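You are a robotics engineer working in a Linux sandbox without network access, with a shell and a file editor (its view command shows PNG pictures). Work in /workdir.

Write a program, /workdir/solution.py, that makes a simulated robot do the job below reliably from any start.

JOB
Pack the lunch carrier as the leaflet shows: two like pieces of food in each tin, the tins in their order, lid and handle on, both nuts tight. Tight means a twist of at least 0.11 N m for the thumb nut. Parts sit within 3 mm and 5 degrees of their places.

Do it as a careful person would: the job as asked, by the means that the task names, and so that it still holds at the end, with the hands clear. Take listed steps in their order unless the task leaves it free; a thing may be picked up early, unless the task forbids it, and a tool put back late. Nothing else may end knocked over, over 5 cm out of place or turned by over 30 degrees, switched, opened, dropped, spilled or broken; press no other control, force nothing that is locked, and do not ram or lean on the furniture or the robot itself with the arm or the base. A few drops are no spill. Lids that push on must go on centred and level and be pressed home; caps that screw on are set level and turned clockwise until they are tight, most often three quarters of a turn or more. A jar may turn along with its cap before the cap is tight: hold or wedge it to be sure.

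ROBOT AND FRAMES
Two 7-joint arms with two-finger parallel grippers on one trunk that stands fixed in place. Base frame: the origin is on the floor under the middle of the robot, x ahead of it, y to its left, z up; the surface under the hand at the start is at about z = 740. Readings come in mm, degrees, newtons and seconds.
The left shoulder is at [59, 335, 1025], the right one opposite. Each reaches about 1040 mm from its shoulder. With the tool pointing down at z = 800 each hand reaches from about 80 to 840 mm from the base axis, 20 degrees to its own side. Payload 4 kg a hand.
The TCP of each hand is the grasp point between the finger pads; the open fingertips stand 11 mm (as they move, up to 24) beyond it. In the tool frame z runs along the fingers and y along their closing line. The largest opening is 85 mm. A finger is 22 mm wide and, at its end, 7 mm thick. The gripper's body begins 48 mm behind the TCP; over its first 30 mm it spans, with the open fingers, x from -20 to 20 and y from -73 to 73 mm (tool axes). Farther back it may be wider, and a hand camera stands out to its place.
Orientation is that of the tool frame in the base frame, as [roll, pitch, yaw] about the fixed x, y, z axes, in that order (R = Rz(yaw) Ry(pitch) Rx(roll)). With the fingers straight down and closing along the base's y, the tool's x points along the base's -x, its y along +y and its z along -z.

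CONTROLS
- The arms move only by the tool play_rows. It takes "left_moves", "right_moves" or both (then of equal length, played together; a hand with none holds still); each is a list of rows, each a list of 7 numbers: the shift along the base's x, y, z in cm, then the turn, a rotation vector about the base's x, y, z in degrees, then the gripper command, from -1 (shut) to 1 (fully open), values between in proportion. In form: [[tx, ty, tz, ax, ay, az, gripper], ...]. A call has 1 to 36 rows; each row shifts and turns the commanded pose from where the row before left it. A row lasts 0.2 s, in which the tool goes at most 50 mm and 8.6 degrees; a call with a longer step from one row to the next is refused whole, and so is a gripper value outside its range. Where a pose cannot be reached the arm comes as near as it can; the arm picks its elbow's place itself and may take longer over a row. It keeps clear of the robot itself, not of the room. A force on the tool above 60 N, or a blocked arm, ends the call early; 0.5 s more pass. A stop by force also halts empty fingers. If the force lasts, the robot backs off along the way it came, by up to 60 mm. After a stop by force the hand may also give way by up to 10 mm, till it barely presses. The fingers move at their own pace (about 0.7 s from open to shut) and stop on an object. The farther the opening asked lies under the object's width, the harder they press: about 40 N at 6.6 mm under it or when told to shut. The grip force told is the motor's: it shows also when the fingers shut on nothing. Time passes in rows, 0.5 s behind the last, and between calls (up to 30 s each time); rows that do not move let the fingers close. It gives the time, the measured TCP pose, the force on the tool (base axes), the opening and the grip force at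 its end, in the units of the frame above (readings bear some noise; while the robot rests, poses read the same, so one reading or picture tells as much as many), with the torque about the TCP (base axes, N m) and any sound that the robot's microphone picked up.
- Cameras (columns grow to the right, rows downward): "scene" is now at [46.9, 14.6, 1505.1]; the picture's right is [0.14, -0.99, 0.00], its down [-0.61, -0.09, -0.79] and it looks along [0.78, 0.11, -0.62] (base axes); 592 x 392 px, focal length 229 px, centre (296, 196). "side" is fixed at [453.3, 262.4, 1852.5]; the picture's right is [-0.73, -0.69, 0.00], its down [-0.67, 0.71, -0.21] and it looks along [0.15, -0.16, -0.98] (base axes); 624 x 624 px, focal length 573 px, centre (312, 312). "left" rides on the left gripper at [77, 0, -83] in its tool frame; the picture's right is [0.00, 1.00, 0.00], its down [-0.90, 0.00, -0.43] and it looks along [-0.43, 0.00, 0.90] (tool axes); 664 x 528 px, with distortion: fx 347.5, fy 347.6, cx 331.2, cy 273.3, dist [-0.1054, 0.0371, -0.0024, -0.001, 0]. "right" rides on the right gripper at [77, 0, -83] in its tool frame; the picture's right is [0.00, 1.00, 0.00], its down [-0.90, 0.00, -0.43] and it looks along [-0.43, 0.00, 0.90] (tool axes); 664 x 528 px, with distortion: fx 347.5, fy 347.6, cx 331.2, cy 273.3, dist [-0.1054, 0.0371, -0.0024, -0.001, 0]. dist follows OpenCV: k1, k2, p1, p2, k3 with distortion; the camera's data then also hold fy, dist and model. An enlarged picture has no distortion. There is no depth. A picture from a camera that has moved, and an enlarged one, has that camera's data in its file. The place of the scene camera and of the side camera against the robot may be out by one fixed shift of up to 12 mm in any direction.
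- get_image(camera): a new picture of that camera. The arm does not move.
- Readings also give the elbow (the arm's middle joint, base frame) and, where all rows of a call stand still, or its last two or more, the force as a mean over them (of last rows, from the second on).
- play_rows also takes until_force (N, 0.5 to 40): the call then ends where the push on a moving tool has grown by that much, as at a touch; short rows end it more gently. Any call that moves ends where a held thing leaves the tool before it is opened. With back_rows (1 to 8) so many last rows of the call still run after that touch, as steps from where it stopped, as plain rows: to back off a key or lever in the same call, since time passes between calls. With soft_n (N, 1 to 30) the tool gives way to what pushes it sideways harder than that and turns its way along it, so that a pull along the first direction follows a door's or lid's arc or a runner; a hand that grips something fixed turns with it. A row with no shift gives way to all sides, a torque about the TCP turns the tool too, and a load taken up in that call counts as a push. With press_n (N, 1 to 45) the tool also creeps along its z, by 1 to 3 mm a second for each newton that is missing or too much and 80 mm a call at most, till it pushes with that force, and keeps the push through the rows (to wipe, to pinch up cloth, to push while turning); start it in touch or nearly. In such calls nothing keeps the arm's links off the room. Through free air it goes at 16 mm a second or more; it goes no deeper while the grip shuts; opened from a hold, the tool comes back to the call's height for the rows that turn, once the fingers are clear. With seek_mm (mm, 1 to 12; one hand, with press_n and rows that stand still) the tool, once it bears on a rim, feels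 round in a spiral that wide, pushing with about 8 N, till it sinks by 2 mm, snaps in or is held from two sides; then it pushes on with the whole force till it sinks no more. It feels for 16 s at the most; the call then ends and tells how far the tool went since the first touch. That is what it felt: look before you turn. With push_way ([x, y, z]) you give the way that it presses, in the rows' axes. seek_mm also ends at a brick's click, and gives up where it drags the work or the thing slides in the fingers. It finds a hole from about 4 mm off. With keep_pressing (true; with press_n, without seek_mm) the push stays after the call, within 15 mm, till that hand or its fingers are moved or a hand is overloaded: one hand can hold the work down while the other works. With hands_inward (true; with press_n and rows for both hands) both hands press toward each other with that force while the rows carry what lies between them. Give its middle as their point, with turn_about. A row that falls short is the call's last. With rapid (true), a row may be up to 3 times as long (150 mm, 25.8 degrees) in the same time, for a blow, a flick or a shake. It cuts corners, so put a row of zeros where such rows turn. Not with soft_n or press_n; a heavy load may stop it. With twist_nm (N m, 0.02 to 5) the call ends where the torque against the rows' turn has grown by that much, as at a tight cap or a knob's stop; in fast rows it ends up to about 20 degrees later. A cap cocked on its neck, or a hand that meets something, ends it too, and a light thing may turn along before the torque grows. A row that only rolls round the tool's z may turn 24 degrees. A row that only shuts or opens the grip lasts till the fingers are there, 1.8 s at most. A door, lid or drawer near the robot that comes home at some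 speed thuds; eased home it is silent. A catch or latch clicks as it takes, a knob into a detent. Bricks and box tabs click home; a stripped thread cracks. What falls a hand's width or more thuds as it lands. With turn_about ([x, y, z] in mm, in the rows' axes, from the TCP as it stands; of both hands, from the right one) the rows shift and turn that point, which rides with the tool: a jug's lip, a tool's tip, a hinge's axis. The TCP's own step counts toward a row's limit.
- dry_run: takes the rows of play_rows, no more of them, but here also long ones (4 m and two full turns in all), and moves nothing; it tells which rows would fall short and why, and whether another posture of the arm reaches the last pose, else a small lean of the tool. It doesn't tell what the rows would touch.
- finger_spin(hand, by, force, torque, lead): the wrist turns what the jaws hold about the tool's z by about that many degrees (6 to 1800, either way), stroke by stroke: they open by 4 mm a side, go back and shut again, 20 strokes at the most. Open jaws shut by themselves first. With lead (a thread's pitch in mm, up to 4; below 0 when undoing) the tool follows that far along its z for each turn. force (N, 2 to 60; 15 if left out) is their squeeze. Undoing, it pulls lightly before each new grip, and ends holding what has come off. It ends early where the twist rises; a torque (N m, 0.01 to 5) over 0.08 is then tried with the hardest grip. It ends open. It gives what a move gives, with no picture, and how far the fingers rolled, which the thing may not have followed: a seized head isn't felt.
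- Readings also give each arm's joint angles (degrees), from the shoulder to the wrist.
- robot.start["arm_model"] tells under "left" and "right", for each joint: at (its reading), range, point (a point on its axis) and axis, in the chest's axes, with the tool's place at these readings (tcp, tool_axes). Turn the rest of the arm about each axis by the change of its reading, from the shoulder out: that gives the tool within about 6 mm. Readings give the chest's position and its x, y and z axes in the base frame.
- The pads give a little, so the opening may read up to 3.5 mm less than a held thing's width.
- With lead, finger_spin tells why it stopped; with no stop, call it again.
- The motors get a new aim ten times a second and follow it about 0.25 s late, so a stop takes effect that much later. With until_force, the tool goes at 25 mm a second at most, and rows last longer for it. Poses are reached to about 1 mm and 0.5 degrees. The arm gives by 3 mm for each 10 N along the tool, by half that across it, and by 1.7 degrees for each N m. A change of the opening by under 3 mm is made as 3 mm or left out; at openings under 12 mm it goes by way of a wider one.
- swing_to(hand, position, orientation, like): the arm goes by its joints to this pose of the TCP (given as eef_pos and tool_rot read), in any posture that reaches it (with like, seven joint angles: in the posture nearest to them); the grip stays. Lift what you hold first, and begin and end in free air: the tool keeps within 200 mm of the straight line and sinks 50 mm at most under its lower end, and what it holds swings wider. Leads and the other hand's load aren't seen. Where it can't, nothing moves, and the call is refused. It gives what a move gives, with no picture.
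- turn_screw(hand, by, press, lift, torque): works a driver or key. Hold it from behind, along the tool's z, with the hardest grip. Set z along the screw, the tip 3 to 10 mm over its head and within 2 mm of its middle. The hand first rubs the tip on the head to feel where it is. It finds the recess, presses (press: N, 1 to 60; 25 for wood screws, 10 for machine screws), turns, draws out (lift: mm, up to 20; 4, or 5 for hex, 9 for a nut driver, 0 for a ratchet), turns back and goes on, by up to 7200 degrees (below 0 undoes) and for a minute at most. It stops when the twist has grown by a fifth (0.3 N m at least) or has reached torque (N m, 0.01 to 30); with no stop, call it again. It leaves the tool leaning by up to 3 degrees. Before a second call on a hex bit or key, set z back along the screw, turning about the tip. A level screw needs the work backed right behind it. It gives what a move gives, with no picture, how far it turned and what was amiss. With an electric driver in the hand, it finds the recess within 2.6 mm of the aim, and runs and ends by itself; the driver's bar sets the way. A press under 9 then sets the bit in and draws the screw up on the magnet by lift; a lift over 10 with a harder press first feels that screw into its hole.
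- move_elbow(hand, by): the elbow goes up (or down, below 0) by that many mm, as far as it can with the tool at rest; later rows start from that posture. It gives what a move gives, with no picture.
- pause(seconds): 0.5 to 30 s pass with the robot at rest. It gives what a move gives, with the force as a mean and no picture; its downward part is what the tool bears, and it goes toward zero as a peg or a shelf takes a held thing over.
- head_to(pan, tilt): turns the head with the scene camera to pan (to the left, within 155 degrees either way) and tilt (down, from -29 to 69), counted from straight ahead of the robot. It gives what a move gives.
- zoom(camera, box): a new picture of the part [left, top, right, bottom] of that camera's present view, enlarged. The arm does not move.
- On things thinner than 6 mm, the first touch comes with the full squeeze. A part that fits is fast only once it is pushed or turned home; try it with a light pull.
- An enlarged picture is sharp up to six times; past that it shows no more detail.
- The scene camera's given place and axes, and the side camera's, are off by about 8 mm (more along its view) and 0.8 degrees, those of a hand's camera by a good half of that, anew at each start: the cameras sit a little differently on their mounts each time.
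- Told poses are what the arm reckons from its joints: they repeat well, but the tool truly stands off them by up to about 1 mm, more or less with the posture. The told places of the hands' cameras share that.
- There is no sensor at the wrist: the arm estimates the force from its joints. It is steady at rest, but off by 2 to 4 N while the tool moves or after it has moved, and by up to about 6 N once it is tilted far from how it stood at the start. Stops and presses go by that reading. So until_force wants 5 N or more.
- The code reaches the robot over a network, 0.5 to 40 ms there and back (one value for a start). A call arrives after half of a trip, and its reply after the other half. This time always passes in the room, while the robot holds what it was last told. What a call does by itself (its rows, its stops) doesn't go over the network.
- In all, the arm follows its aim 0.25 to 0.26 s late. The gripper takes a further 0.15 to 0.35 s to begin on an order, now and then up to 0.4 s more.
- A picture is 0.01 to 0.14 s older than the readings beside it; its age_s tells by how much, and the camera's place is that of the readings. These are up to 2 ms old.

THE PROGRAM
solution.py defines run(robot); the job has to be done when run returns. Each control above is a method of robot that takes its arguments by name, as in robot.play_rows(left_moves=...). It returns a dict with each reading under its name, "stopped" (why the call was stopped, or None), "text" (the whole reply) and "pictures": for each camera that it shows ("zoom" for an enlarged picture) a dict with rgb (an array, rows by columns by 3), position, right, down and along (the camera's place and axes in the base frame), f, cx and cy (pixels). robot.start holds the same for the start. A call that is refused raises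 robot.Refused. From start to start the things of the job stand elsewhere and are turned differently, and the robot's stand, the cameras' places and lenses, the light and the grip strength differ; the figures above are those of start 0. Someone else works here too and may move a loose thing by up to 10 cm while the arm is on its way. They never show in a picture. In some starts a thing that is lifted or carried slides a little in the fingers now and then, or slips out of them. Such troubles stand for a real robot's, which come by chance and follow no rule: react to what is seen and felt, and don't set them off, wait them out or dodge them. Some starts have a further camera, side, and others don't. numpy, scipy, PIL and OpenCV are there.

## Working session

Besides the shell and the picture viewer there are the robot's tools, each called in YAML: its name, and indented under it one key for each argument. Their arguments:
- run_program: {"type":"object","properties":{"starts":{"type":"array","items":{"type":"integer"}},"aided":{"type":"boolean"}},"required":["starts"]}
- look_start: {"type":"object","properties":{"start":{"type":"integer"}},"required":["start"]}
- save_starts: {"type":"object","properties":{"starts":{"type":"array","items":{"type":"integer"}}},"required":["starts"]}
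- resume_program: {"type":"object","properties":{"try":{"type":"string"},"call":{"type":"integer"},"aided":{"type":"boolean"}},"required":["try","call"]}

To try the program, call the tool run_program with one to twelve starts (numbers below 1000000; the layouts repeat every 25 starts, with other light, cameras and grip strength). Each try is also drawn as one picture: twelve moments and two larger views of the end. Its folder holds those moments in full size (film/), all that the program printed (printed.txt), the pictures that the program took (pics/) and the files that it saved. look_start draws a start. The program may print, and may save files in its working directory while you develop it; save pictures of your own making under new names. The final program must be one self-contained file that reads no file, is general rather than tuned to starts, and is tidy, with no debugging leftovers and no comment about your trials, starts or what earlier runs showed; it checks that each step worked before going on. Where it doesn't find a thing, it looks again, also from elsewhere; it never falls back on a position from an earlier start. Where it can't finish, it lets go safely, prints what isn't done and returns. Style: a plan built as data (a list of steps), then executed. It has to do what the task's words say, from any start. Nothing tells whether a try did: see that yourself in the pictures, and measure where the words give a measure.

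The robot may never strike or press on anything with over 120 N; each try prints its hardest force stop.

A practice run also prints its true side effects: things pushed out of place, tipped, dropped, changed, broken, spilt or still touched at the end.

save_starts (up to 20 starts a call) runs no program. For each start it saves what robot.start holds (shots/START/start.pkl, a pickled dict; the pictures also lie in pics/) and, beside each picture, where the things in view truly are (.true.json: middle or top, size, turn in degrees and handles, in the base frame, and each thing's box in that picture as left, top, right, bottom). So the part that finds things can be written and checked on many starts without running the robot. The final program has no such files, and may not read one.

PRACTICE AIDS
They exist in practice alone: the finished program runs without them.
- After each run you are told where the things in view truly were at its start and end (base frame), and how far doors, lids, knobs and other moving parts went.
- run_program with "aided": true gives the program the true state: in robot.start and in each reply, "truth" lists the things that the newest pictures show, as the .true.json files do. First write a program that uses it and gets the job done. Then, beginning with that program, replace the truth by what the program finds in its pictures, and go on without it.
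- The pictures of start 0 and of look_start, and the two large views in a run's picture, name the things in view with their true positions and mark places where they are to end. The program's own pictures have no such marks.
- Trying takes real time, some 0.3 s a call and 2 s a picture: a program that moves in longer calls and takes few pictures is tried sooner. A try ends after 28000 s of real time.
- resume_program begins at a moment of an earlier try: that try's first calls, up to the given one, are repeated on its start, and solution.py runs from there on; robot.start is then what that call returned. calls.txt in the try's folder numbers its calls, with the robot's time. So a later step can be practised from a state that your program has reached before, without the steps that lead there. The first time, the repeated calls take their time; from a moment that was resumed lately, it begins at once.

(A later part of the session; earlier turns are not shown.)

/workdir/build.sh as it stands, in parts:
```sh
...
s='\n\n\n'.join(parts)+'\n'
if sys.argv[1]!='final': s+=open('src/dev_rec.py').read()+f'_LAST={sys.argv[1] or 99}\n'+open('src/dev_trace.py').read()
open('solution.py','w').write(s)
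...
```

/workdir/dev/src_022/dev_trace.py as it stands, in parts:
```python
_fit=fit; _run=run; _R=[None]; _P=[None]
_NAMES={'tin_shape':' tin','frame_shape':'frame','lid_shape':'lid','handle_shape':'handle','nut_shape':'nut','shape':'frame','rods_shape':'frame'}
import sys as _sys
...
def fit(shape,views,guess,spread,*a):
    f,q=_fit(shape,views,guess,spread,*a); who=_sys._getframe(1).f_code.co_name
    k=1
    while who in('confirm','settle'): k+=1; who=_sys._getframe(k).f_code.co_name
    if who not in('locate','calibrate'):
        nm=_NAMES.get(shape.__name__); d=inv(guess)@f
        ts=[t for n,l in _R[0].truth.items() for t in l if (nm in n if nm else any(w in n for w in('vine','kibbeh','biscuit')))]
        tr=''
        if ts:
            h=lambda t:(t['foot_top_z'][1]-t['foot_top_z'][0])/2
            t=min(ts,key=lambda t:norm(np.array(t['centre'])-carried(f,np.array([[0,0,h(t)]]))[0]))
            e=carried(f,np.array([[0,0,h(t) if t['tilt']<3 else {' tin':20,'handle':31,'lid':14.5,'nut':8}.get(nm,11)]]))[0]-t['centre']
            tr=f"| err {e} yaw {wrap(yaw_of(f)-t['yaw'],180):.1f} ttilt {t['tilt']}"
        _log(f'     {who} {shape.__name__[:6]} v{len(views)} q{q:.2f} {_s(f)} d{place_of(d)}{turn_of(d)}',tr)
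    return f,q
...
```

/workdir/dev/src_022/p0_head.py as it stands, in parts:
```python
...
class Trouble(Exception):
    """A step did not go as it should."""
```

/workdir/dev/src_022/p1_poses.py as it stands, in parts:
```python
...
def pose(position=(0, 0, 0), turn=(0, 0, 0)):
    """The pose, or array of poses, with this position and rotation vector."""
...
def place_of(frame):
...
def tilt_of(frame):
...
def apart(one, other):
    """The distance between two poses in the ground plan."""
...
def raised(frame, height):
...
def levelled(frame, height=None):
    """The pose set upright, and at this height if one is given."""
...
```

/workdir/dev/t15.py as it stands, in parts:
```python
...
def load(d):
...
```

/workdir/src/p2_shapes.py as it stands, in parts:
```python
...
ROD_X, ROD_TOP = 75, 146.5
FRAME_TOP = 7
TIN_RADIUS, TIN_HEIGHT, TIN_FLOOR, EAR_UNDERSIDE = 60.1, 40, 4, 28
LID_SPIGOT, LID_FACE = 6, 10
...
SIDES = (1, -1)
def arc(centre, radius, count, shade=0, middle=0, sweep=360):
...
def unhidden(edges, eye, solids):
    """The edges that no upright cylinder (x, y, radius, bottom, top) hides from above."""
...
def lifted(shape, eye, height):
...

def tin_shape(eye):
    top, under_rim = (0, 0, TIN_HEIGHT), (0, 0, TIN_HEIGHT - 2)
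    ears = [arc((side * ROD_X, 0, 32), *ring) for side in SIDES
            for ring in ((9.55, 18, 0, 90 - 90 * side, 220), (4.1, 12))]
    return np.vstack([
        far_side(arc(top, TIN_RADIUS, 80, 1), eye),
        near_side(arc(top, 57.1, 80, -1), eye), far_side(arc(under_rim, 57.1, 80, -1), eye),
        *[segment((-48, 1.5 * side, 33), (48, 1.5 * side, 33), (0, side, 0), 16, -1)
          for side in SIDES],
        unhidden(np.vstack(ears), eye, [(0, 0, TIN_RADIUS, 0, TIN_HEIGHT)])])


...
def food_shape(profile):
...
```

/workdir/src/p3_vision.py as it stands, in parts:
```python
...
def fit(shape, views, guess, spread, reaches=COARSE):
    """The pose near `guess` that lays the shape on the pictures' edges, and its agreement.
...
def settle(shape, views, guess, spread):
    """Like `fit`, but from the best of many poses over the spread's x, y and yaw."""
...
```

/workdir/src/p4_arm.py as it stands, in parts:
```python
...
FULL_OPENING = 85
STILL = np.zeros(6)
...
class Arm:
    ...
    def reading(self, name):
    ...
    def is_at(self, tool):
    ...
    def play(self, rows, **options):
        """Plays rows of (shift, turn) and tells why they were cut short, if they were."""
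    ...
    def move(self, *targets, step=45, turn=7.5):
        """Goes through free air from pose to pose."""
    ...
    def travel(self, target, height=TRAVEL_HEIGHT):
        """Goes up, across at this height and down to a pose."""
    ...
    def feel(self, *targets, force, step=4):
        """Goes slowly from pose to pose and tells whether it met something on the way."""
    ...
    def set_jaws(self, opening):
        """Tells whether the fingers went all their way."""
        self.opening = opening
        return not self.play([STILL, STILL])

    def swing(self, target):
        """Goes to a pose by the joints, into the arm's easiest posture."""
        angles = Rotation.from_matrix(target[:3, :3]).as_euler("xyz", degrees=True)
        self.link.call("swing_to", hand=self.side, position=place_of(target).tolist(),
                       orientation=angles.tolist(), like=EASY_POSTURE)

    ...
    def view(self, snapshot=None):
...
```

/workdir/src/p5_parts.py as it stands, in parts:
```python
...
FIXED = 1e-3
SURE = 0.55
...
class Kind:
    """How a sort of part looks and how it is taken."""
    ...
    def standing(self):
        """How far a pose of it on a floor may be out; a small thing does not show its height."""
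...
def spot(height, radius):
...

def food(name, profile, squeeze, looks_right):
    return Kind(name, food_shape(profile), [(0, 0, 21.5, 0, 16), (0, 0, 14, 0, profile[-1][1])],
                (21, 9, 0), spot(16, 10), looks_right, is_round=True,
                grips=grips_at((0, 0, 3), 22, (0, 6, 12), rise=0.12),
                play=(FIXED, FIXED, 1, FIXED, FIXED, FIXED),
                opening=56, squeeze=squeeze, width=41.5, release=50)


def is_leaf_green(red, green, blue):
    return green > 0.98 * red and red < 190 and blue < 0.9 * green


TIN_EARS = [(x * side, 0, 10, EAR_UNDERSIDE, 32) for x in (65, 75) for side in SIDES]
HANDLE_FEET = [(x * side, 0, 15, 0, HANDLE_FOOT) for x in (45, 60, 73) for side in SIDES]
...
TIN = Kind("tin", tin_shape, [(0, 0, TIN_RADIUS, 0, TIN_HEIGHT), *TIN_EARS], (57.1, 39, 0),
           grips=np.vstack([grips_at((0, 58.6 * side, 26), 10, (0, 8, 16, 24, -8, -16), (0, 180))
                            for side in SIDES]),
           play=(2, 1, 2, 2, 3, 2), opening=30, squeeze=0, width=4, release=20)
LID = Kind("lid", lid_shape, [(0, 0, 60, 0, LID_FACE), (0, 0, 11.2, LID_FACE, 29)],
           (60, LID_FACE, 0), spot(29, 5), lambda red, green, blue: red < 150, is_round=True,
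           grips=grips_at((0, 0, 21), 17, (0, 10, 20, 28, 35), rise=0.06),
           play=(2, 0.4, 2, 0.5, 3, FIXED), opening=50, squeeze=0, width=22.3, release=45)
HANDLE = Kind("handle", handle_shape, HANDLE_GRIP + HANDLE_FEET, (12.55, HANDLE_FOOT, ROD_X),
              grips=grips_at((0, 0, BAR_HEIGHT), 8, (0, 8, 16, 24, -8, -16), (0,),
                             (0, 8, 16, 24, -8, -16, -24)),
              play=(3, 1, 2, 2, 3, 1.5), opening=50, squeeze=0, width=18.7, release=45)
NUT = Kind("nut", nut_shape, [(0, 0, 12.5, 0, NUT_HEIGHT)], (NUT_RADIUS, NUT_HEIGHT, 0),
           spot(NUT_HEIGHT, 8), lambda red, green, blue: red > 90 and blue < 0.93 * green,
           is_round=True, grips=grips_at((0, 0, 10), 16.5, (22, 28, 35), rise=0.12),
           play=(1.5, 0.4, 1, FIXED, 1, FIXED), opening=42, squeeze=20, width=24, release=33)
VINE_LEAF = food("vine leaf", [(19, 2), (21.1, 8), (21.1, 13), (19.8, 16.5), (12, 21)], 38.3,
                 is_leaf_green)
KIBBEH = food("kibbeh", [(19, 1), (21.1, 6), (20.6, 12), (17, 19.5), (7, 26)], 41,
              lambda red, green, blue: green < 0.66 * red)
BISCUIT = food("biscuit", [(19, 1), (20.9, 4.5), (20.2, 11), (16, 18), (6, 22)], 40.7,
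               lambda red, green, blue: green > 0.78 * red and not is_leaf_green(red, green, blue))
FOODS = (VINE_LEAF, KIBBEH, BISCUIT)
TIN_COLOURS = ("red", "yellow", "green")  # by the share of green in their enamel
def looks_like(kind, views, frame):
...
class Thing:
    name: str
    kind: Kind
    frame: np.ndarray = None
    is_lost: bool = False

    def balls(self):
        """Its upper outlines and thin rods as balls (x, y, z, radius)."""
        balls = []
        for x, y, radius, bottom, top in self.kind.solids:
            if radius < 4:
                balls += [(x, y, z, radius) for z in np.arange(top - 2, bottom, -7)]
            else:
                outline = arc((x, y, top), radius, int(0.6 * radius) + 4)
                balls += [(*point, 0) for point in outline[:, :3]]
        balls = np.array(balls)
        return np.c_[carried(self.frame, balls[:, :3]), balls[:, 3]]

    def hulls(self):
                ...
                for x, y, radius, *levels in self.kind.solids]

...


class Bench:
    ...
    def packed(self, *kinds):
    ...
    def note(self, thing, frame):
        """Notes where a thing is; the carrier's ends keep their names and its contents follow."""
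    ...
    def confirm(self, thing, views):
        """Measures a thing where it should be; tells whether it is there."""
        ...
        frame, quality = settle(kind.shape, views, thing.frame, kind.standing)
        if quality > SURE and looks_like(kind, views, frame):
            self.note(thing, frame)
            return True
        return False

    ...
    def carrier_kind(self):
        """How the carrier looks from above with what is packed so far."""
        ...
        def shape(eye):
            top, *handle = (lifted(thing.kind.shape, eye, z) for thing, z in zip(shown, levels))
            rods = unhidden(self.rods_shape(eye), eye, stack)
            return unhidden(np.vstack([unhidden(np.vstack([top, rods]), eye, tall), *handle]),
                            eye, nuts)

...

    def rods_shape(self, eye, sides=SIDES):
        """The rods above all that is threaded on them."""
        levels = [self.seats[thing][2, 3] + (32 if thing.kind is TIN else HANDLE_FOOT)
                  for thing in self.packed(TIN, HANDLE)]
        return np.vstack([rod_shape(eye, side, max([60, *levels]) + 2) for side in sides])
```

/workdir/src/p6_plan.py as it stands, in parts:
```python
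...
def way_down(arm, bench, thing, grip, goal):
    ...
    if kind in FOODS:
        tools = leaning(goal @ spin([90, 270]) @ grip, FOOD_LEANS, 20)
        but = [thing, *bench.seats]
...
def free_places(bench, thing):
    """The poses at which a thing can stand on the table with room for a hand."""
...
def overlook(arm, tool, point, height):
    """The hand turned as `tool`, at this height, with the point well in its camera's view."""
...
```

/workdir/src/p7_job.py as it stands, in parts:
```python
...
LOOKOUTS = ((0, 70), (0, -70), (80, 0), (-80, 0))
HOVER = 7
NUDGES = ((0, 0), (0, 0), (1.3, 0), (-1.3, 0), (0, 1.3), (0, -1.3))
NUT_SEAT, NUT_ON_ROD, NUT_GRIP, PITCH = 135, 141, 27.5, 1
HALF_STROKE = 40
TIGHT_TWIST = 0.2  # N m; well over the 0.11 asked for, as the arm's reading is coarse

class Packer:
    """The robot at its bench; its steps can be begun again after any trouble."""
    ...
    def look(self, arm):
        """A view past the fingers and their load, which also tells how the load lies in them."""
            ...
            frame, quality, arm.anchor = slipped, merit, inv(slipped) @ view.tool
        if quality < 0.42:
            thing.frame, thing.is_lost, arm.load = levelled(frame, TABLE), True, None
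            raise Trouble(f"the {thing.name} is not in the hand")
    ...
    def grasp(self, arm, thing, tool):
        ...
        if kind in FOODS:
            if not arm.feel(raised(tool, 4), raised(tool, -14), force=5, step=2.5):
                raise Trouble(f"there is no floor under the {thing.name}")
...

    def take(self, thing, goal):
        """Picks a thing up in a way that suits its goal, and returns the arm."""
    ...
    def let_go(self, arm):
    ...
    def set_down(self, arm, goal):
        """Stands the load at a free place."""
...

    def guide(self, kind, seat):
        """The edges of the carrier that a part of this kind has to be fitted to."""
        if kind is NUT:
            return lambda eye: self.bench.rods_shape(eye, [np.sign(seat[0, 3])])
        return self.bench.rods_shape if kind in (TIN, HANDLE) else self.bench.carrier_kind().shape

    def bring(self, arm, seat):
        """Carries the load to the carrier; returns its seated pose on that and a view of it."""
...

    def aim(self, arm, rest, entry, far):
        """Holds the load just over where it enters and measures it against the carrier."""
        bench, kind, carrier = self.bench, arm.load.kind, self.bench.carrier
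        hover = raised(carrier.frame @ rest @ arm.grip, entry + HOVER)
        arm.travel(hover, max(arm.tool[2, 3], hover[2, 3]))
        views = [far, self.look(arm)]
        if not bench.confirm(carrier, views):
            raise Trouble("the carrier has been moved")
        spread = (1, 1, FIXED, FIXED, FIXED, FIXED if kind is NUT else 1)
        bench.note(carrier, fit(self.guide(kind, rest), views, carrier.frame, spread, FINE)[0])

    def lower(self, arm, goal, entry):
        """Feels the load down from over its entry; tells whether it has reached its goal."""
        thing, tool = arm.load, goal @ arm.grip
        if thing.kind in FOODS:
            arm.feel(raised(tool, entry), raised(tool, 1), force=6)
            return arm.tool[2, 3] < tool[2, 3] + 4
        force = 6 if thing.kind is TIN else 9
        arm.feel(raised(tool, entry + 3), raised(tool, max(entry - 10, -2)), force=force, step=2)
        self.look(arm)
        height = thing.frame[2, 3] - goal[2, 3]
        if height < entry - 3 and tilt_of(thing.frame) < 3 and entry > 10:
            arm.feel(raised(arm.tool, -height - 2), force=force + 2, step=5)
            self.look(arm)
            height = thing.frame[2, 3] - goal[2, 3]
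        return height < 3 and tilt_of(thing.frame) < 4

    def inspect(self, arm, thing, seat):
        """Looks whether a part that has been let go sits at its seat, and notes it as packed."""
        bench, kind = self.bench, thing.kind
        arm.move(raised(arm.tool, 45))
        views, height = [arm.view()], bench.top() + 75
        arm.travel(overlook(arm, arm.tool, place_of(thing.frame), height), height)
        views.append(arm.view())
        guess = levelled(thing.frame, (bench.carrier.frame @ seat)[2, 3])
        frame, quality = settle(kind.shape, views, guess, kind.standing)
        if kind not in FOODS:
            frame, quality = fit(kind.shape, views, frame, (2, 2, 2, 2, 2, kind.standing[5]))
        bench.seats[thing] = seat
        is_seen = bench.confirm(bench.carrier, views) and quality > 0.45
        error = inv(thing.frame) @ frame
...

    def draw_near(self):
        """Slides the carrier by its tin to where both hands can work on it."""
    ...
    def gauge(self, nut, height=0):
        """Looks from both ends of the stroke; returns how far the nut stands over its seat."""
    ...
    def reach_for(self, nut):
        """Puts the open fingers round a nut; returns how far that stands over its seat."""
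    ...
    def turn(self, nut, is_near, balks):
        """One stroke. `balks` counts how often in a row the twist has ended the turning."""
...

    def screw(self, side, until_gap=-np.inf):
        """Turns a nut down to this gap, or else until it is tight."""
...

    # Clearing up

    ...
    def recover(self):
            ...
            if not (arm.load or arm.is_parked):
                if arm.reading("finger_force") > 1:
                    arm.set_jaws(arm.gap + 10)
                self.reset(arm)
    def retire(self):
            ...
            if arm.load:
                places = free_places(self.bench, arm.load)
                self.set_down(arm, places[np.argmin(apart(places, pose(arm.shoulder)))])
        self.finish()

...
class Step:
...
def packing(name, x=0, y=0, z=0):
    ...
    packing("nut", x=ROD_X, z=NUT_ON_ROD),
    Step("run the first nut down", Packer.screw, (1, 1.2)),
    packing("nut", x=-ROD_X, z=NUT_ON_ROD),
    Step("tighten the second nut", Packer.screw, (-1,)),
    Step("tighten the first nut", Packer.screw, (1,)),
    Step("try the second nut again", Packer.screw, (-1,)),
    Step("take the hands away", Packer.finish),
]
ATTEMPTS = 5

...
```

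```bash
cd /workdir; cp -r src dev/src_028; python3 - <<'E'
import re
def sub(f,a,b,n=1):
    s=open(f).read(); assert s.count(a)>=1,(f,a); assert n!=1 or s.count(a)==1,(f,a,s.count(a)); open(f,'w').write(s.replace(a,b))
P2,P4,P5,P6,P7='src/p2_shapes.py','src/p4_arm.py','src/p5_parts.py','src/p6_plan.py','src/p7_job.py'
# shapes: ears as own shape
sub(P2,'''def tin_shape(eye):
    top, under_rim = (0, 0, TIN_HEIGHT), (0, 0, TIN_HEIGHT - 2)
    ears = [arc((side * ROD_X, 0, 32), *ring) for side in SIDES
            for ring in ((9.55, 18, 0, 90 - 90 * side, 220), (4.1, 12))]
''','''def ears_shape(eye):
    ears = [arc((side * ROD_X, 0, EAR_TOP), *ring) for side in SIDES
            for ring in ((9.55, 18, 0, 90 - 90 * side, 220), (4.1, 12))]
    return unhidden(np.vstack(ears), eye, [(0, 0, TIN_RADIUS, 0, TIN_HEIGHT)])


def tin_shape(eye):
    top, under_rim = (0, 0, TIN_HEIGHT), (0, 0, TIN_HEIGHT - 2)
''')
sub(P2,"        unhidden(np.vstack(ears), eye, [(0, 0, TIN_RADIUS, 0, TIN_HEIGHT)])])","        ears_shape(eye)])")
sub(P2,"TIN_RADIUS, TIN_HEIGHT, TIN_FLOOR, EAR_UNDERSIDE = 60.1, 40, 4, 28","TIN_RADIUS, TIN_HEIGHT, TIN_FLOOR = 60.1, 40, 4\nEAR_UNDERSIDE, EAR_TOP = 28, 32")
# arm
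sub(P4,'''    def swing(self, target):''','''    def squeeze(self, opening):
        """Shuts the fingers to this opening and lets them settle; returns their mean force."""
        self.set_jaws(opening)
        forces = []
        for _ in range(3):
            self.play([STILL])
            forces.append(self.reading("finger_force"))
        return np.mean(forces)

    def swing(self, target):''')
sub(P4,'''        """Tells whether the fingers went all their way."""
        self.opening = opening
        return not self.play([STILL, STILL])''','''        self.opening = opening
        self.play([STILL, STILL])''')
# parts
sub(P5,'''def food(name, profile, squeeze, looks_right):
    return Kind(name, food_shape(profile), [(0, 0, 21.5, 0, 16), (0, 0, 14, 0, profile[-1][1])],
                (21, 9, 0), spot(16, 10), looks_right, is_round=True,
''','''def food(name, profile, squeeze, width, greenness):
    """A kind of food; `greenness` is its range on a scale from brown over pale to leaf green."""
    def looks_right(red, green, blue):
        return greenness[0] < green / red - red / 900 < greenness[1] and blue < 0.97 * green

    return Kind(name, food_shape(profile), [(0, 0, 21.5, 0, 16), (0, 0, 14, 0, profile[-1][1])],
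                (21, 9, 0), spot(16, 10), looks_right, is_round=True,
''')
sub(P5,'''squeeze=squeeze, width=41.5, release=50)


def is_leaf_green(red, green, blue):
    return green > 0.98 * red and red < 190 and blue < 0.9 * green
''','''squeeze=squeeze, width=width, release=50)
''')
s=open(P5).read(); a=s.index('VINE_LEAF = food('); b=s.index('FOODS = (')
s=s[:a]+'''VINE_LEAF = food("vine leaf", [(19, 2), (21.1, 8), (21.1, 13), (19.8, 16.5), (12, 21)],
                 squeeze=39.7, width=39.7, greenness=(0.79, 2))
KIBBEH = food("kibbeh", [(19, 1), (21.1, 6), (20.6, 12), (17, 19.5), (7, 26)],
              squeeze=38, width=40.8, greenness=(0, 0.53))
BISCUIT = food("biscuit", [(19, 1), (20.9, 4.5), (20.2, 11), (16, 18), (6, 22)],
               squeeze=39.6, width=42, greenness=(0.53, 0.79))
'''+s[b:]; open(P5,'w').write(s)
sub(P5,"red > 90 and blue < 0.93 * green","red > 80 and blue < green")
sub(P5,"EAR_UNDERSIDE, 32)","EAR_UNDERSIDE, EAR_TOP)")
sub(P5,"(32 if thing.kind is TIN","(EAR_TOP if thing.kind is TIN")
sub(P5,"opening=30, squeeze=0, width=4,","opening=30, squeeze=0, width=4.3,")
sub(P5,"        if quality > SURE and looks_like(kind, views, frame):\n            self.note","        if quality > SURE:\n            self.note")
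sub(P5,'''            rods = unhidden(self.rods_shape(eye), eye, stack)
''','''            rods = self.rods_shape(eye)
            if shown[-1].kind is LID:
                rods = np.vstack([rods, lifted(ears_shape, eye, self.seats[layers[-2]][2, 3])])
            rods = unhidden(rods, eye, stack)
''')
sub(P5,"    is_lost: bool = False\n","    is_lost: bool = False\n    placings: int = 0  # how often it has been let go on the carrier\n")
sub(P6,"FOOD_LEANS, 20)","FOOD_LEANS, 12)")
# job
sub(P7,'''        if quality < 0.42:
            thing.frame''','''        is_felt = arm.reading("finger_force") > LEAST_HOLD and abs(arm.gap - kind.width) < 2.8
        if not (is_felt or kind in FOODS and quality > 0.45):
            thing.frame''')
sub(P7,"HOVER = 7\n","HOVER = 7\nLEAST_HOLD = 0.7\n")
s=open(P7).read(); a=s.index('            if not arm.feel(raised(tool, 4), raised(tool, -14)'); b=s.index('    def take(self')
s=s[:a]+'''            arm.move(raised(tool, 8))
            arm.feel(raised(tool, -14), force=5, step=2.5)
            lift = arm.tool[2, 3] + 3.8 - 0.06 * tilt_of(tool) - tool[2, 3]
            if not -6 < lift < 3:
                raise Trouble(f"the fingers did not find the floor by the {thing.name}")
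            arm.move(raised(tool, lift))
        elif arm.feel(tool, force=7) and not arm.is_at(tool):
            raise Trouble(f"the fingers met something by the {thing.name}")
        for tighter in (0, 0.9, 1.8):
            force = arm.squeeze(max(kind.squeeze - tighter, 0))
            if force > LEAST_HOLD and abs(arm.gap - kind.width) < 2.8:
                return
            arm.set_jaws(kind.opening)
        raise Trouble(f"the fingers did not close on the {thing.name}")

'''+s[b:]
a=s.index('    def aim(self'); b=s.index('    def draw_near(self')
s=s[:a]+'''    def aim(self, arm, rest, entry, far):
        """Holds the load just over where it enters and measures it against the carrier."""
        bench, kind, carrier = self.bench, arm.load.kind, self.bench.carrier
        hover = raised(carrier.frame @ rest @ arm.grip, entry + HOVER + 5 * (kind is NUT))
        arm.travel(hover, max(arm.tool[2, 3], hover[2, 3]))
        views = [far, self.look(arm)]
        if not bench.confirm(carrier, views):
            raise Trouble("the carrier has been moved")
        spread = (1, 1, FIXED, FIXED, FIXED, FIXED if kind is NUT else 2)
        frame, quality = settle(self.guide(kind, rest), views, carrier.frame, spread)
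        if quality > 0.35:
            bench.note(carrier, frame)

    def sound(self, arm, goal, entry):
        """Feels how low a nut hangs in the fingers, by setting its rim on the rod's tip."""
        tool = raised(goal @ arm.grip, entry) @ pose((0, 5.5, 0))
        arm.move(raised(tool, HOVER + 5))
        if not arm.feel(raised(tool, -4), force=7, step=2):
            raise Trouble("the nut did not meet the rod")
        sag = arm.tool[2, 3] + 1 - tool[2, 3]
        sight = place_of(arm.tool @ inv(arm.grip)) - place_of(arm.tool @ arm.mount)
        arm.anchor = inv(pose(-sag * sight / sight[2]) @ arm.tool @ inv(arm.grip)) @ arm.tool
        arm.move(raised(arm.tool, 4))
        self.look(arm)

    def lower(self, arm, goal, entry):
        """Feels the load down from over its entry; tells whether it has reached its goal."""
        thing, tool = arm.load, goal @ arm.grip
        if thing.kind in FOODS:
            arm.move(raised(tool, entry))
            for _ in range(2):
                if arm.tool[2, 3] > tool[2, 3] + 3:
                    arm.feel(raised(tool, 1), force=6)
            return arm.tool[2, 3] < tool[2, 3] + 10
        force = 6 if thing.kind is TIN else 9
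        arm.move(raised(tool, entry + 4))
        arm.feel(raised(tool, max(entry - 10, -3)), force=force, step=2)
        self.look(arm)
        height = thing.frame[2, 3] - goal[2, 3]
        if height < entry - 3 and tilt_of(thing.frame) < 3 and entry > 10:
            arm.feel(raised(arm.tool, -height - 2), force=force + 2, step=5)
            self.look(arm)
            height = thing.frame[2, 3] - goal[2, 3]
        return height < 2.5 and tilt_of(thing.frame) < 4

    def sits(self, thing, seat, views):
        """Whether the views show a part at its seat, or as near to it as it is to be got."""
        bench, kind = self.bench, thing.kind
        guess = levelled(thing.frame, (bench.carrier.frame @ seat)[2, 3])
        frame, quality = settle(kind.shape, views, guess, kind.standing)
        if kind not in FOODS:
            frame, quality = fit(kind.shape, views, frame, (2, 2, 2, 2, 2, kind.standing[5]))
        bench.seats[thing] = seat
        is_seen = bench.confirm(bench.carrier, views) and quality > 0.45
        error = inv(thing.frame) @ frame
        tolerance = 8 if kind in FOODS and thing.placings > 2 else 2.5
        if is_seen and norm(place_of(error)) < tolerance and tilt_of(error) < 2.5:
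            return True
        del bench.seats[thing]
        thing.frame, thing.is_lost = frame if is_seen else guess, not is_seen
        return False

    def inspect(self, arm, thing, seat):
        """Looks whether a part that has been let go sits at its seat, and notes it as packed."""
        thing.placings += 1
        arm.move(raised(arm.tool, 45))
        views, height = [arm.view()], self.bench.top() + 75
        for x, y in ((0, 0), *LOOKOUTS[:2]):
            point = place_of(thing.frame) + (0.6 * x, 0.6 * y, 0)
            arm.travel(overlook(arm, arm.tool, point, height), height)
            views.append(arm.view())
            if self.sits(thing, seat, views):
                return
        raise Trouble(f"the {thing.name} does not sit right")

    # Steps

    def pack(self, name, seat):
        """Brings a loose part of this name to its seat on the carrier."""
        bench = self.bench
        arm = next((arm for arm in self.arms if arm.load), None)
        if arm is None:
            goal = bench.carrier.frame @ seat
            thing = min((thing for thing in bench.loose if thing.name == name),
                        key=lambda thing: (not thing.is_lost, apart(thing.frame, goal)))
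            arm = self.take(thing, goal)
        thing = arm.load
        entry = {TIN: ROD_TOP - EAR_UNDERSIDE - seat[2, 3], HANDLE: ROD_TOP - seat[2, 3],
                 NUT: ROD_TOP - seat[2, 3], LID: LID_SPIGOT}.get(thing.kind, TIN_HEIGHT - TIN_FLOOR)
        for number, (x, y) in enumerate(NUDGES):
            if number < 3:
                rest, far = self.bring(arm, seat)
            self.aim(arm, rest, entry, far)
            if thing.kind is NUT and number < 3:
                self.sound(arm, bench.carrier.frame @ rest, entry)
            nudge = pose(arm.tool[:3, :3] @ (x, y, 0) * (1, 1, 0))
            if self.lower(arm, nudge @ bench.carrier.frame @ rest, entry):
                self.let_go(arm)
                self.inspect(arm, thing, seat)
                return
        self.put_aside(arm)
        raise Trouble(f"the {thing.name} does not go in")

'''+s[b:]
a=s.index('    def screw(self'); b=s.index('    # Clearing up')
s=s[:a]+'''    def nut_on(self, side):
        return next(nut for nut in self.bench.packed(NUT) if self.bench.seats[nut][0, 3] * side > 0)

    def run_down(self, side):
        """Turns a nut down to just over its seat."""
        nut = self.nut_on(side)
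        gap, balks = self.reach_for(nut), 0
        for _ in range(40):
            if gap < NEARLY_SEATED or balks >= 3 and gap < 2:
                return
            if balks >= 3:
                raise Trouble("the nut is stuck above its seat")
            balks = self.turn(nut, gap < 1.8 or balks > 0, balks)
            gap = self.gauge(nut)
        raise Trouble("the nut does not run down")

    def tighten(self):
        """Gives the nuts a stroke each in turn, until three strokes running end at a tight one."""
        tight = 0
        for side in SIDES * 10:
            nut = self.nut_on(side)
            self.reach_for(nut)
            balks = self.turn(nut, True, 0)
            tight = tight + 1 if self.gauge(nut) < 2 and balks >= 3 else 0
            if tight == 3:
                return
        raise Trouble("the nuts do not come tight")

'''+s[b:]
open(P7,'w').write(s)
sub(P7,"HALF_STROKE = 40\n","NEARLY_SEATED = 0.7\nHALF_STROKE = 40\n")
sub(P7,'''    def guide(self, kind, seat):''','''    def put_aside(self, arm):
        """Stands the load on the table near its arm."""
        places = free_places(self.bench, arm.load)
        self.set_down(arm, places[np.argmin(apart(places, pose(arm.shoulder + (520, 0, 0))))])

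    def guide(self, kind, seat):''')
sub(P7,'''                places = free_places(self.bench, arm.load)
                self.set_down(arm, places[np.argmin(apart(places, pose(arm.shoulder)))])
''','''                self.put_aside(arm)
''')
sub(P7,'''    Step("run the first nut down", Packer.screw, (1, 1.2)),
    packing("nut", x=-ROD_X, z=NUT_ON_ROD),
    Step("tighten the second nut", Packer.screw, (-1,)),
    Step("tighten the first nut", Packer.screw, (1,)),
    Step("try the second nut again", Packer.screw, (-1,)),
''','''    Step("run the first nut down", Packer.run_down, (1,)),
    packing("nut", x=-ROD_X, z=NUT_ON_ROD),
    Step("run the second nut down", Packer.run_down, (-1,)),
    Step("tighten both nuts", Packer.tighten),
''')
sub(P7,"ATTEMPTS = 5","ATTEMPTS = 8")
sub(P7,'''                if arm.reading("finger_force") > 1:
                    arm.set_jaws(arm.gap + 10)''','''                if arm.reading("finger_force") > LEAST_HOLD:
                    arm.set_jaws(min(arm.gap + 10, FULL_OPENING))''')
E
grep -n "lift" runs/028_start*/log.txt | head -3; grep -h -A3 "until_force': 5" runs/023_start{2,9}/log.txt | grep -E '^  #' | sed -E 's/Tz.*//' | head -12
```

```text
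  #88 l 167.4 n25 [ 606.2 -109.3  764.6] [180.  -6.  15.] [ 0.4 -0.3  1.1] 
  #89 l 168.3 n2 [ 606.  -109.2  766.8] [179.9  -6.   15. ] [ 1.3 -0.1 -2.2] 
  #90 l 170.4 n2 [ 605.9 -109.2  767.6] [179.8  -6.   15. ] [ 1.2  0.  -1.8] 
  #91 l 171.7 n4 [ 606.1 -108.8  792.3] [179.8  -6.   15. ] [-0.3  0.7 -4.2] 
  #108 l 198.7 n25 [ 507.3 -238.1  764.5] [-180.    -5.9  -44.9] [-0.5  0.2 -1.8] 
  #109 l 199.6 n2 [ 506.2 -238.2  766.5] [-180.    -6.   -44.9] [ 1.   0.6 -3.1] 
  #110 l 201.4 n2 [ 506.6 -238.1  767.9] [-180.    -6.   -45.3] [ 2.2  1.4 -0.4] 
  #111 l 202.6 n2 [ 506.2 -238.1  767.1] [-180.    -6.   -45.4] [ 1.   1.2 -2. ] 
  #152 l 269.2 n25 [541.4 -93.3 763.8] [-179.9    0.   -45.1] [ 0.2 -0.9  1.2] 
  #153 l 270.1 n2 [540.1 -93.6 766.1] [-179.9    0.   -44.6] [ 0.1  0.1 -1.8] 
  #154 l 271.6 n2 [540.1 -93.6 766. ] [-179.9    0.   -44.6] [-0.1 -0.3 -1.5] 
  #155 l 272.9 n4 [539.9 -92.9 791.1] [-179.9    0.   -44.6] [-1.7 -0.1 -2.6] 
```

```bash
cd /workdir; python3 - <<'E'
def sub(f,a,b):
    s=open(f).read(); assert s.count(a)==1,(f,a,s.count(a)); open(f,'w').write(s.replace(a,b))
P7='src/p7_job.py'
sub(P7,'''        if kind is NUT:
            return lambda eye: self.bench.rods_shape(eye, [np.sign(seat[0, 3])])
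        return self.bench.rods_shape if kind in (TIN, HANDLE) else self.bench.carrier_kind().shape
''','''        shape = self.bench.carrier_kind().shape

        def near_rod(eye):
            edges = shape(eye)
            return edges[norm(edges[:, :2] - seat[:2, 3], axis=1) < 14]

        return {NUT: near_rod, TIN: self.bench.rods_shape, HANDLE: self.bench.rods_shape}.get(kind, shape)
''')
sub('src/p5_parts.py','''    def rods_shape(self, eye, sides=SIDES):''','''    def rods_shape(self, eye):''')
sub('src/p5_parts.py','''+ 2) for side in sides])''','''+ 2) for side in SIDES])''')
sub('src/dev_trace.py',"'rods_shape':'frame'}","'rods_shape':'frame','near_rod':'frame'}")
sub('src/dev_trace.py',"('confirm','settle')","('confirm','settle','sits')")
E
export OMP_NUM_THREADS=1; python3 dev/t6.py 2>&1 | cut -c1-120 | tail -10; cd dev; python3 t6.py 2>&1 | cut -c1-120 | tail -0; cd ..; ./build.sh
```

```text
26 [] 1 0 1 1 1 0 2 1 1 1 1 1 1 1 platter [-0.09  1.55] 250.0 159.0 [np.float64(0.21), np.float64(0.65), np.float64(1.06
28 [] 1 1 1 1 1 1 1 1 1 0 0 0 0 0 platter [-0.48 -0.86] 160.0 250.0 [np.float64(0.27), np.float64(0.7), np.float64(1.28)
30 [] 1 1 2 2 2 2 2 3 2 2 2 2 2 2 platter [-1.97  1.2 ] 160.0 251.0 [np.float64(0.28), np.float64(0.68), np.float64(1.22
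32 [] 1 1 1 1 0 2 1 0 1 2 1 1 1 1 platter [-1.49  1.55] 251.0 159.0 [np.float64(0.29), np.float64(0.67), np.float64(1.43
34 [] 1 2 2 2 2 1 1 2 2 2 1 2 1 1 platter [-1.21  0.73] 160.0 250.0 [np.float64(0.24), np.float64(0.68), np.float64(1.22
36 [] 1 1 1 1 1 1 0 0 0 1 0 1 1 0 platter [0.81 1.27] 160.0 252.0 [np.float64(0.33), np.float64(0.72), np.float64(1.38)]
38 [] 3 3 3 1 4 4 2 3 3 3 3 2 2 4 platter [-0.59  0.01] 255.0 161.0 [np.float64(0.25), np.float64(0.68), np.float64(1.28
40 [] 1 0 0 1 2 1 1 1 1 1 1 1 1 1 platter [1.61 0.08] 251.0 159.0 [np.float64(0.2), np.float64(0.67), np.float64(1.26)] 
42 [] 1 1 1 1 0 1 1 1 1 1 1 1 1 1 platter [-0.73 -0.86] 250.0 160.0 [np.float64(0.29), np.float64(0.71), np.float64(1.3)
44 [] 1 1 1 1 1 1 0 0 1 1 1 1 1 1 platter [-0.44  0.09] 159.0 250.0 [np.float64(0.3), np.float64(0.7), np.float64(1.13)]
```

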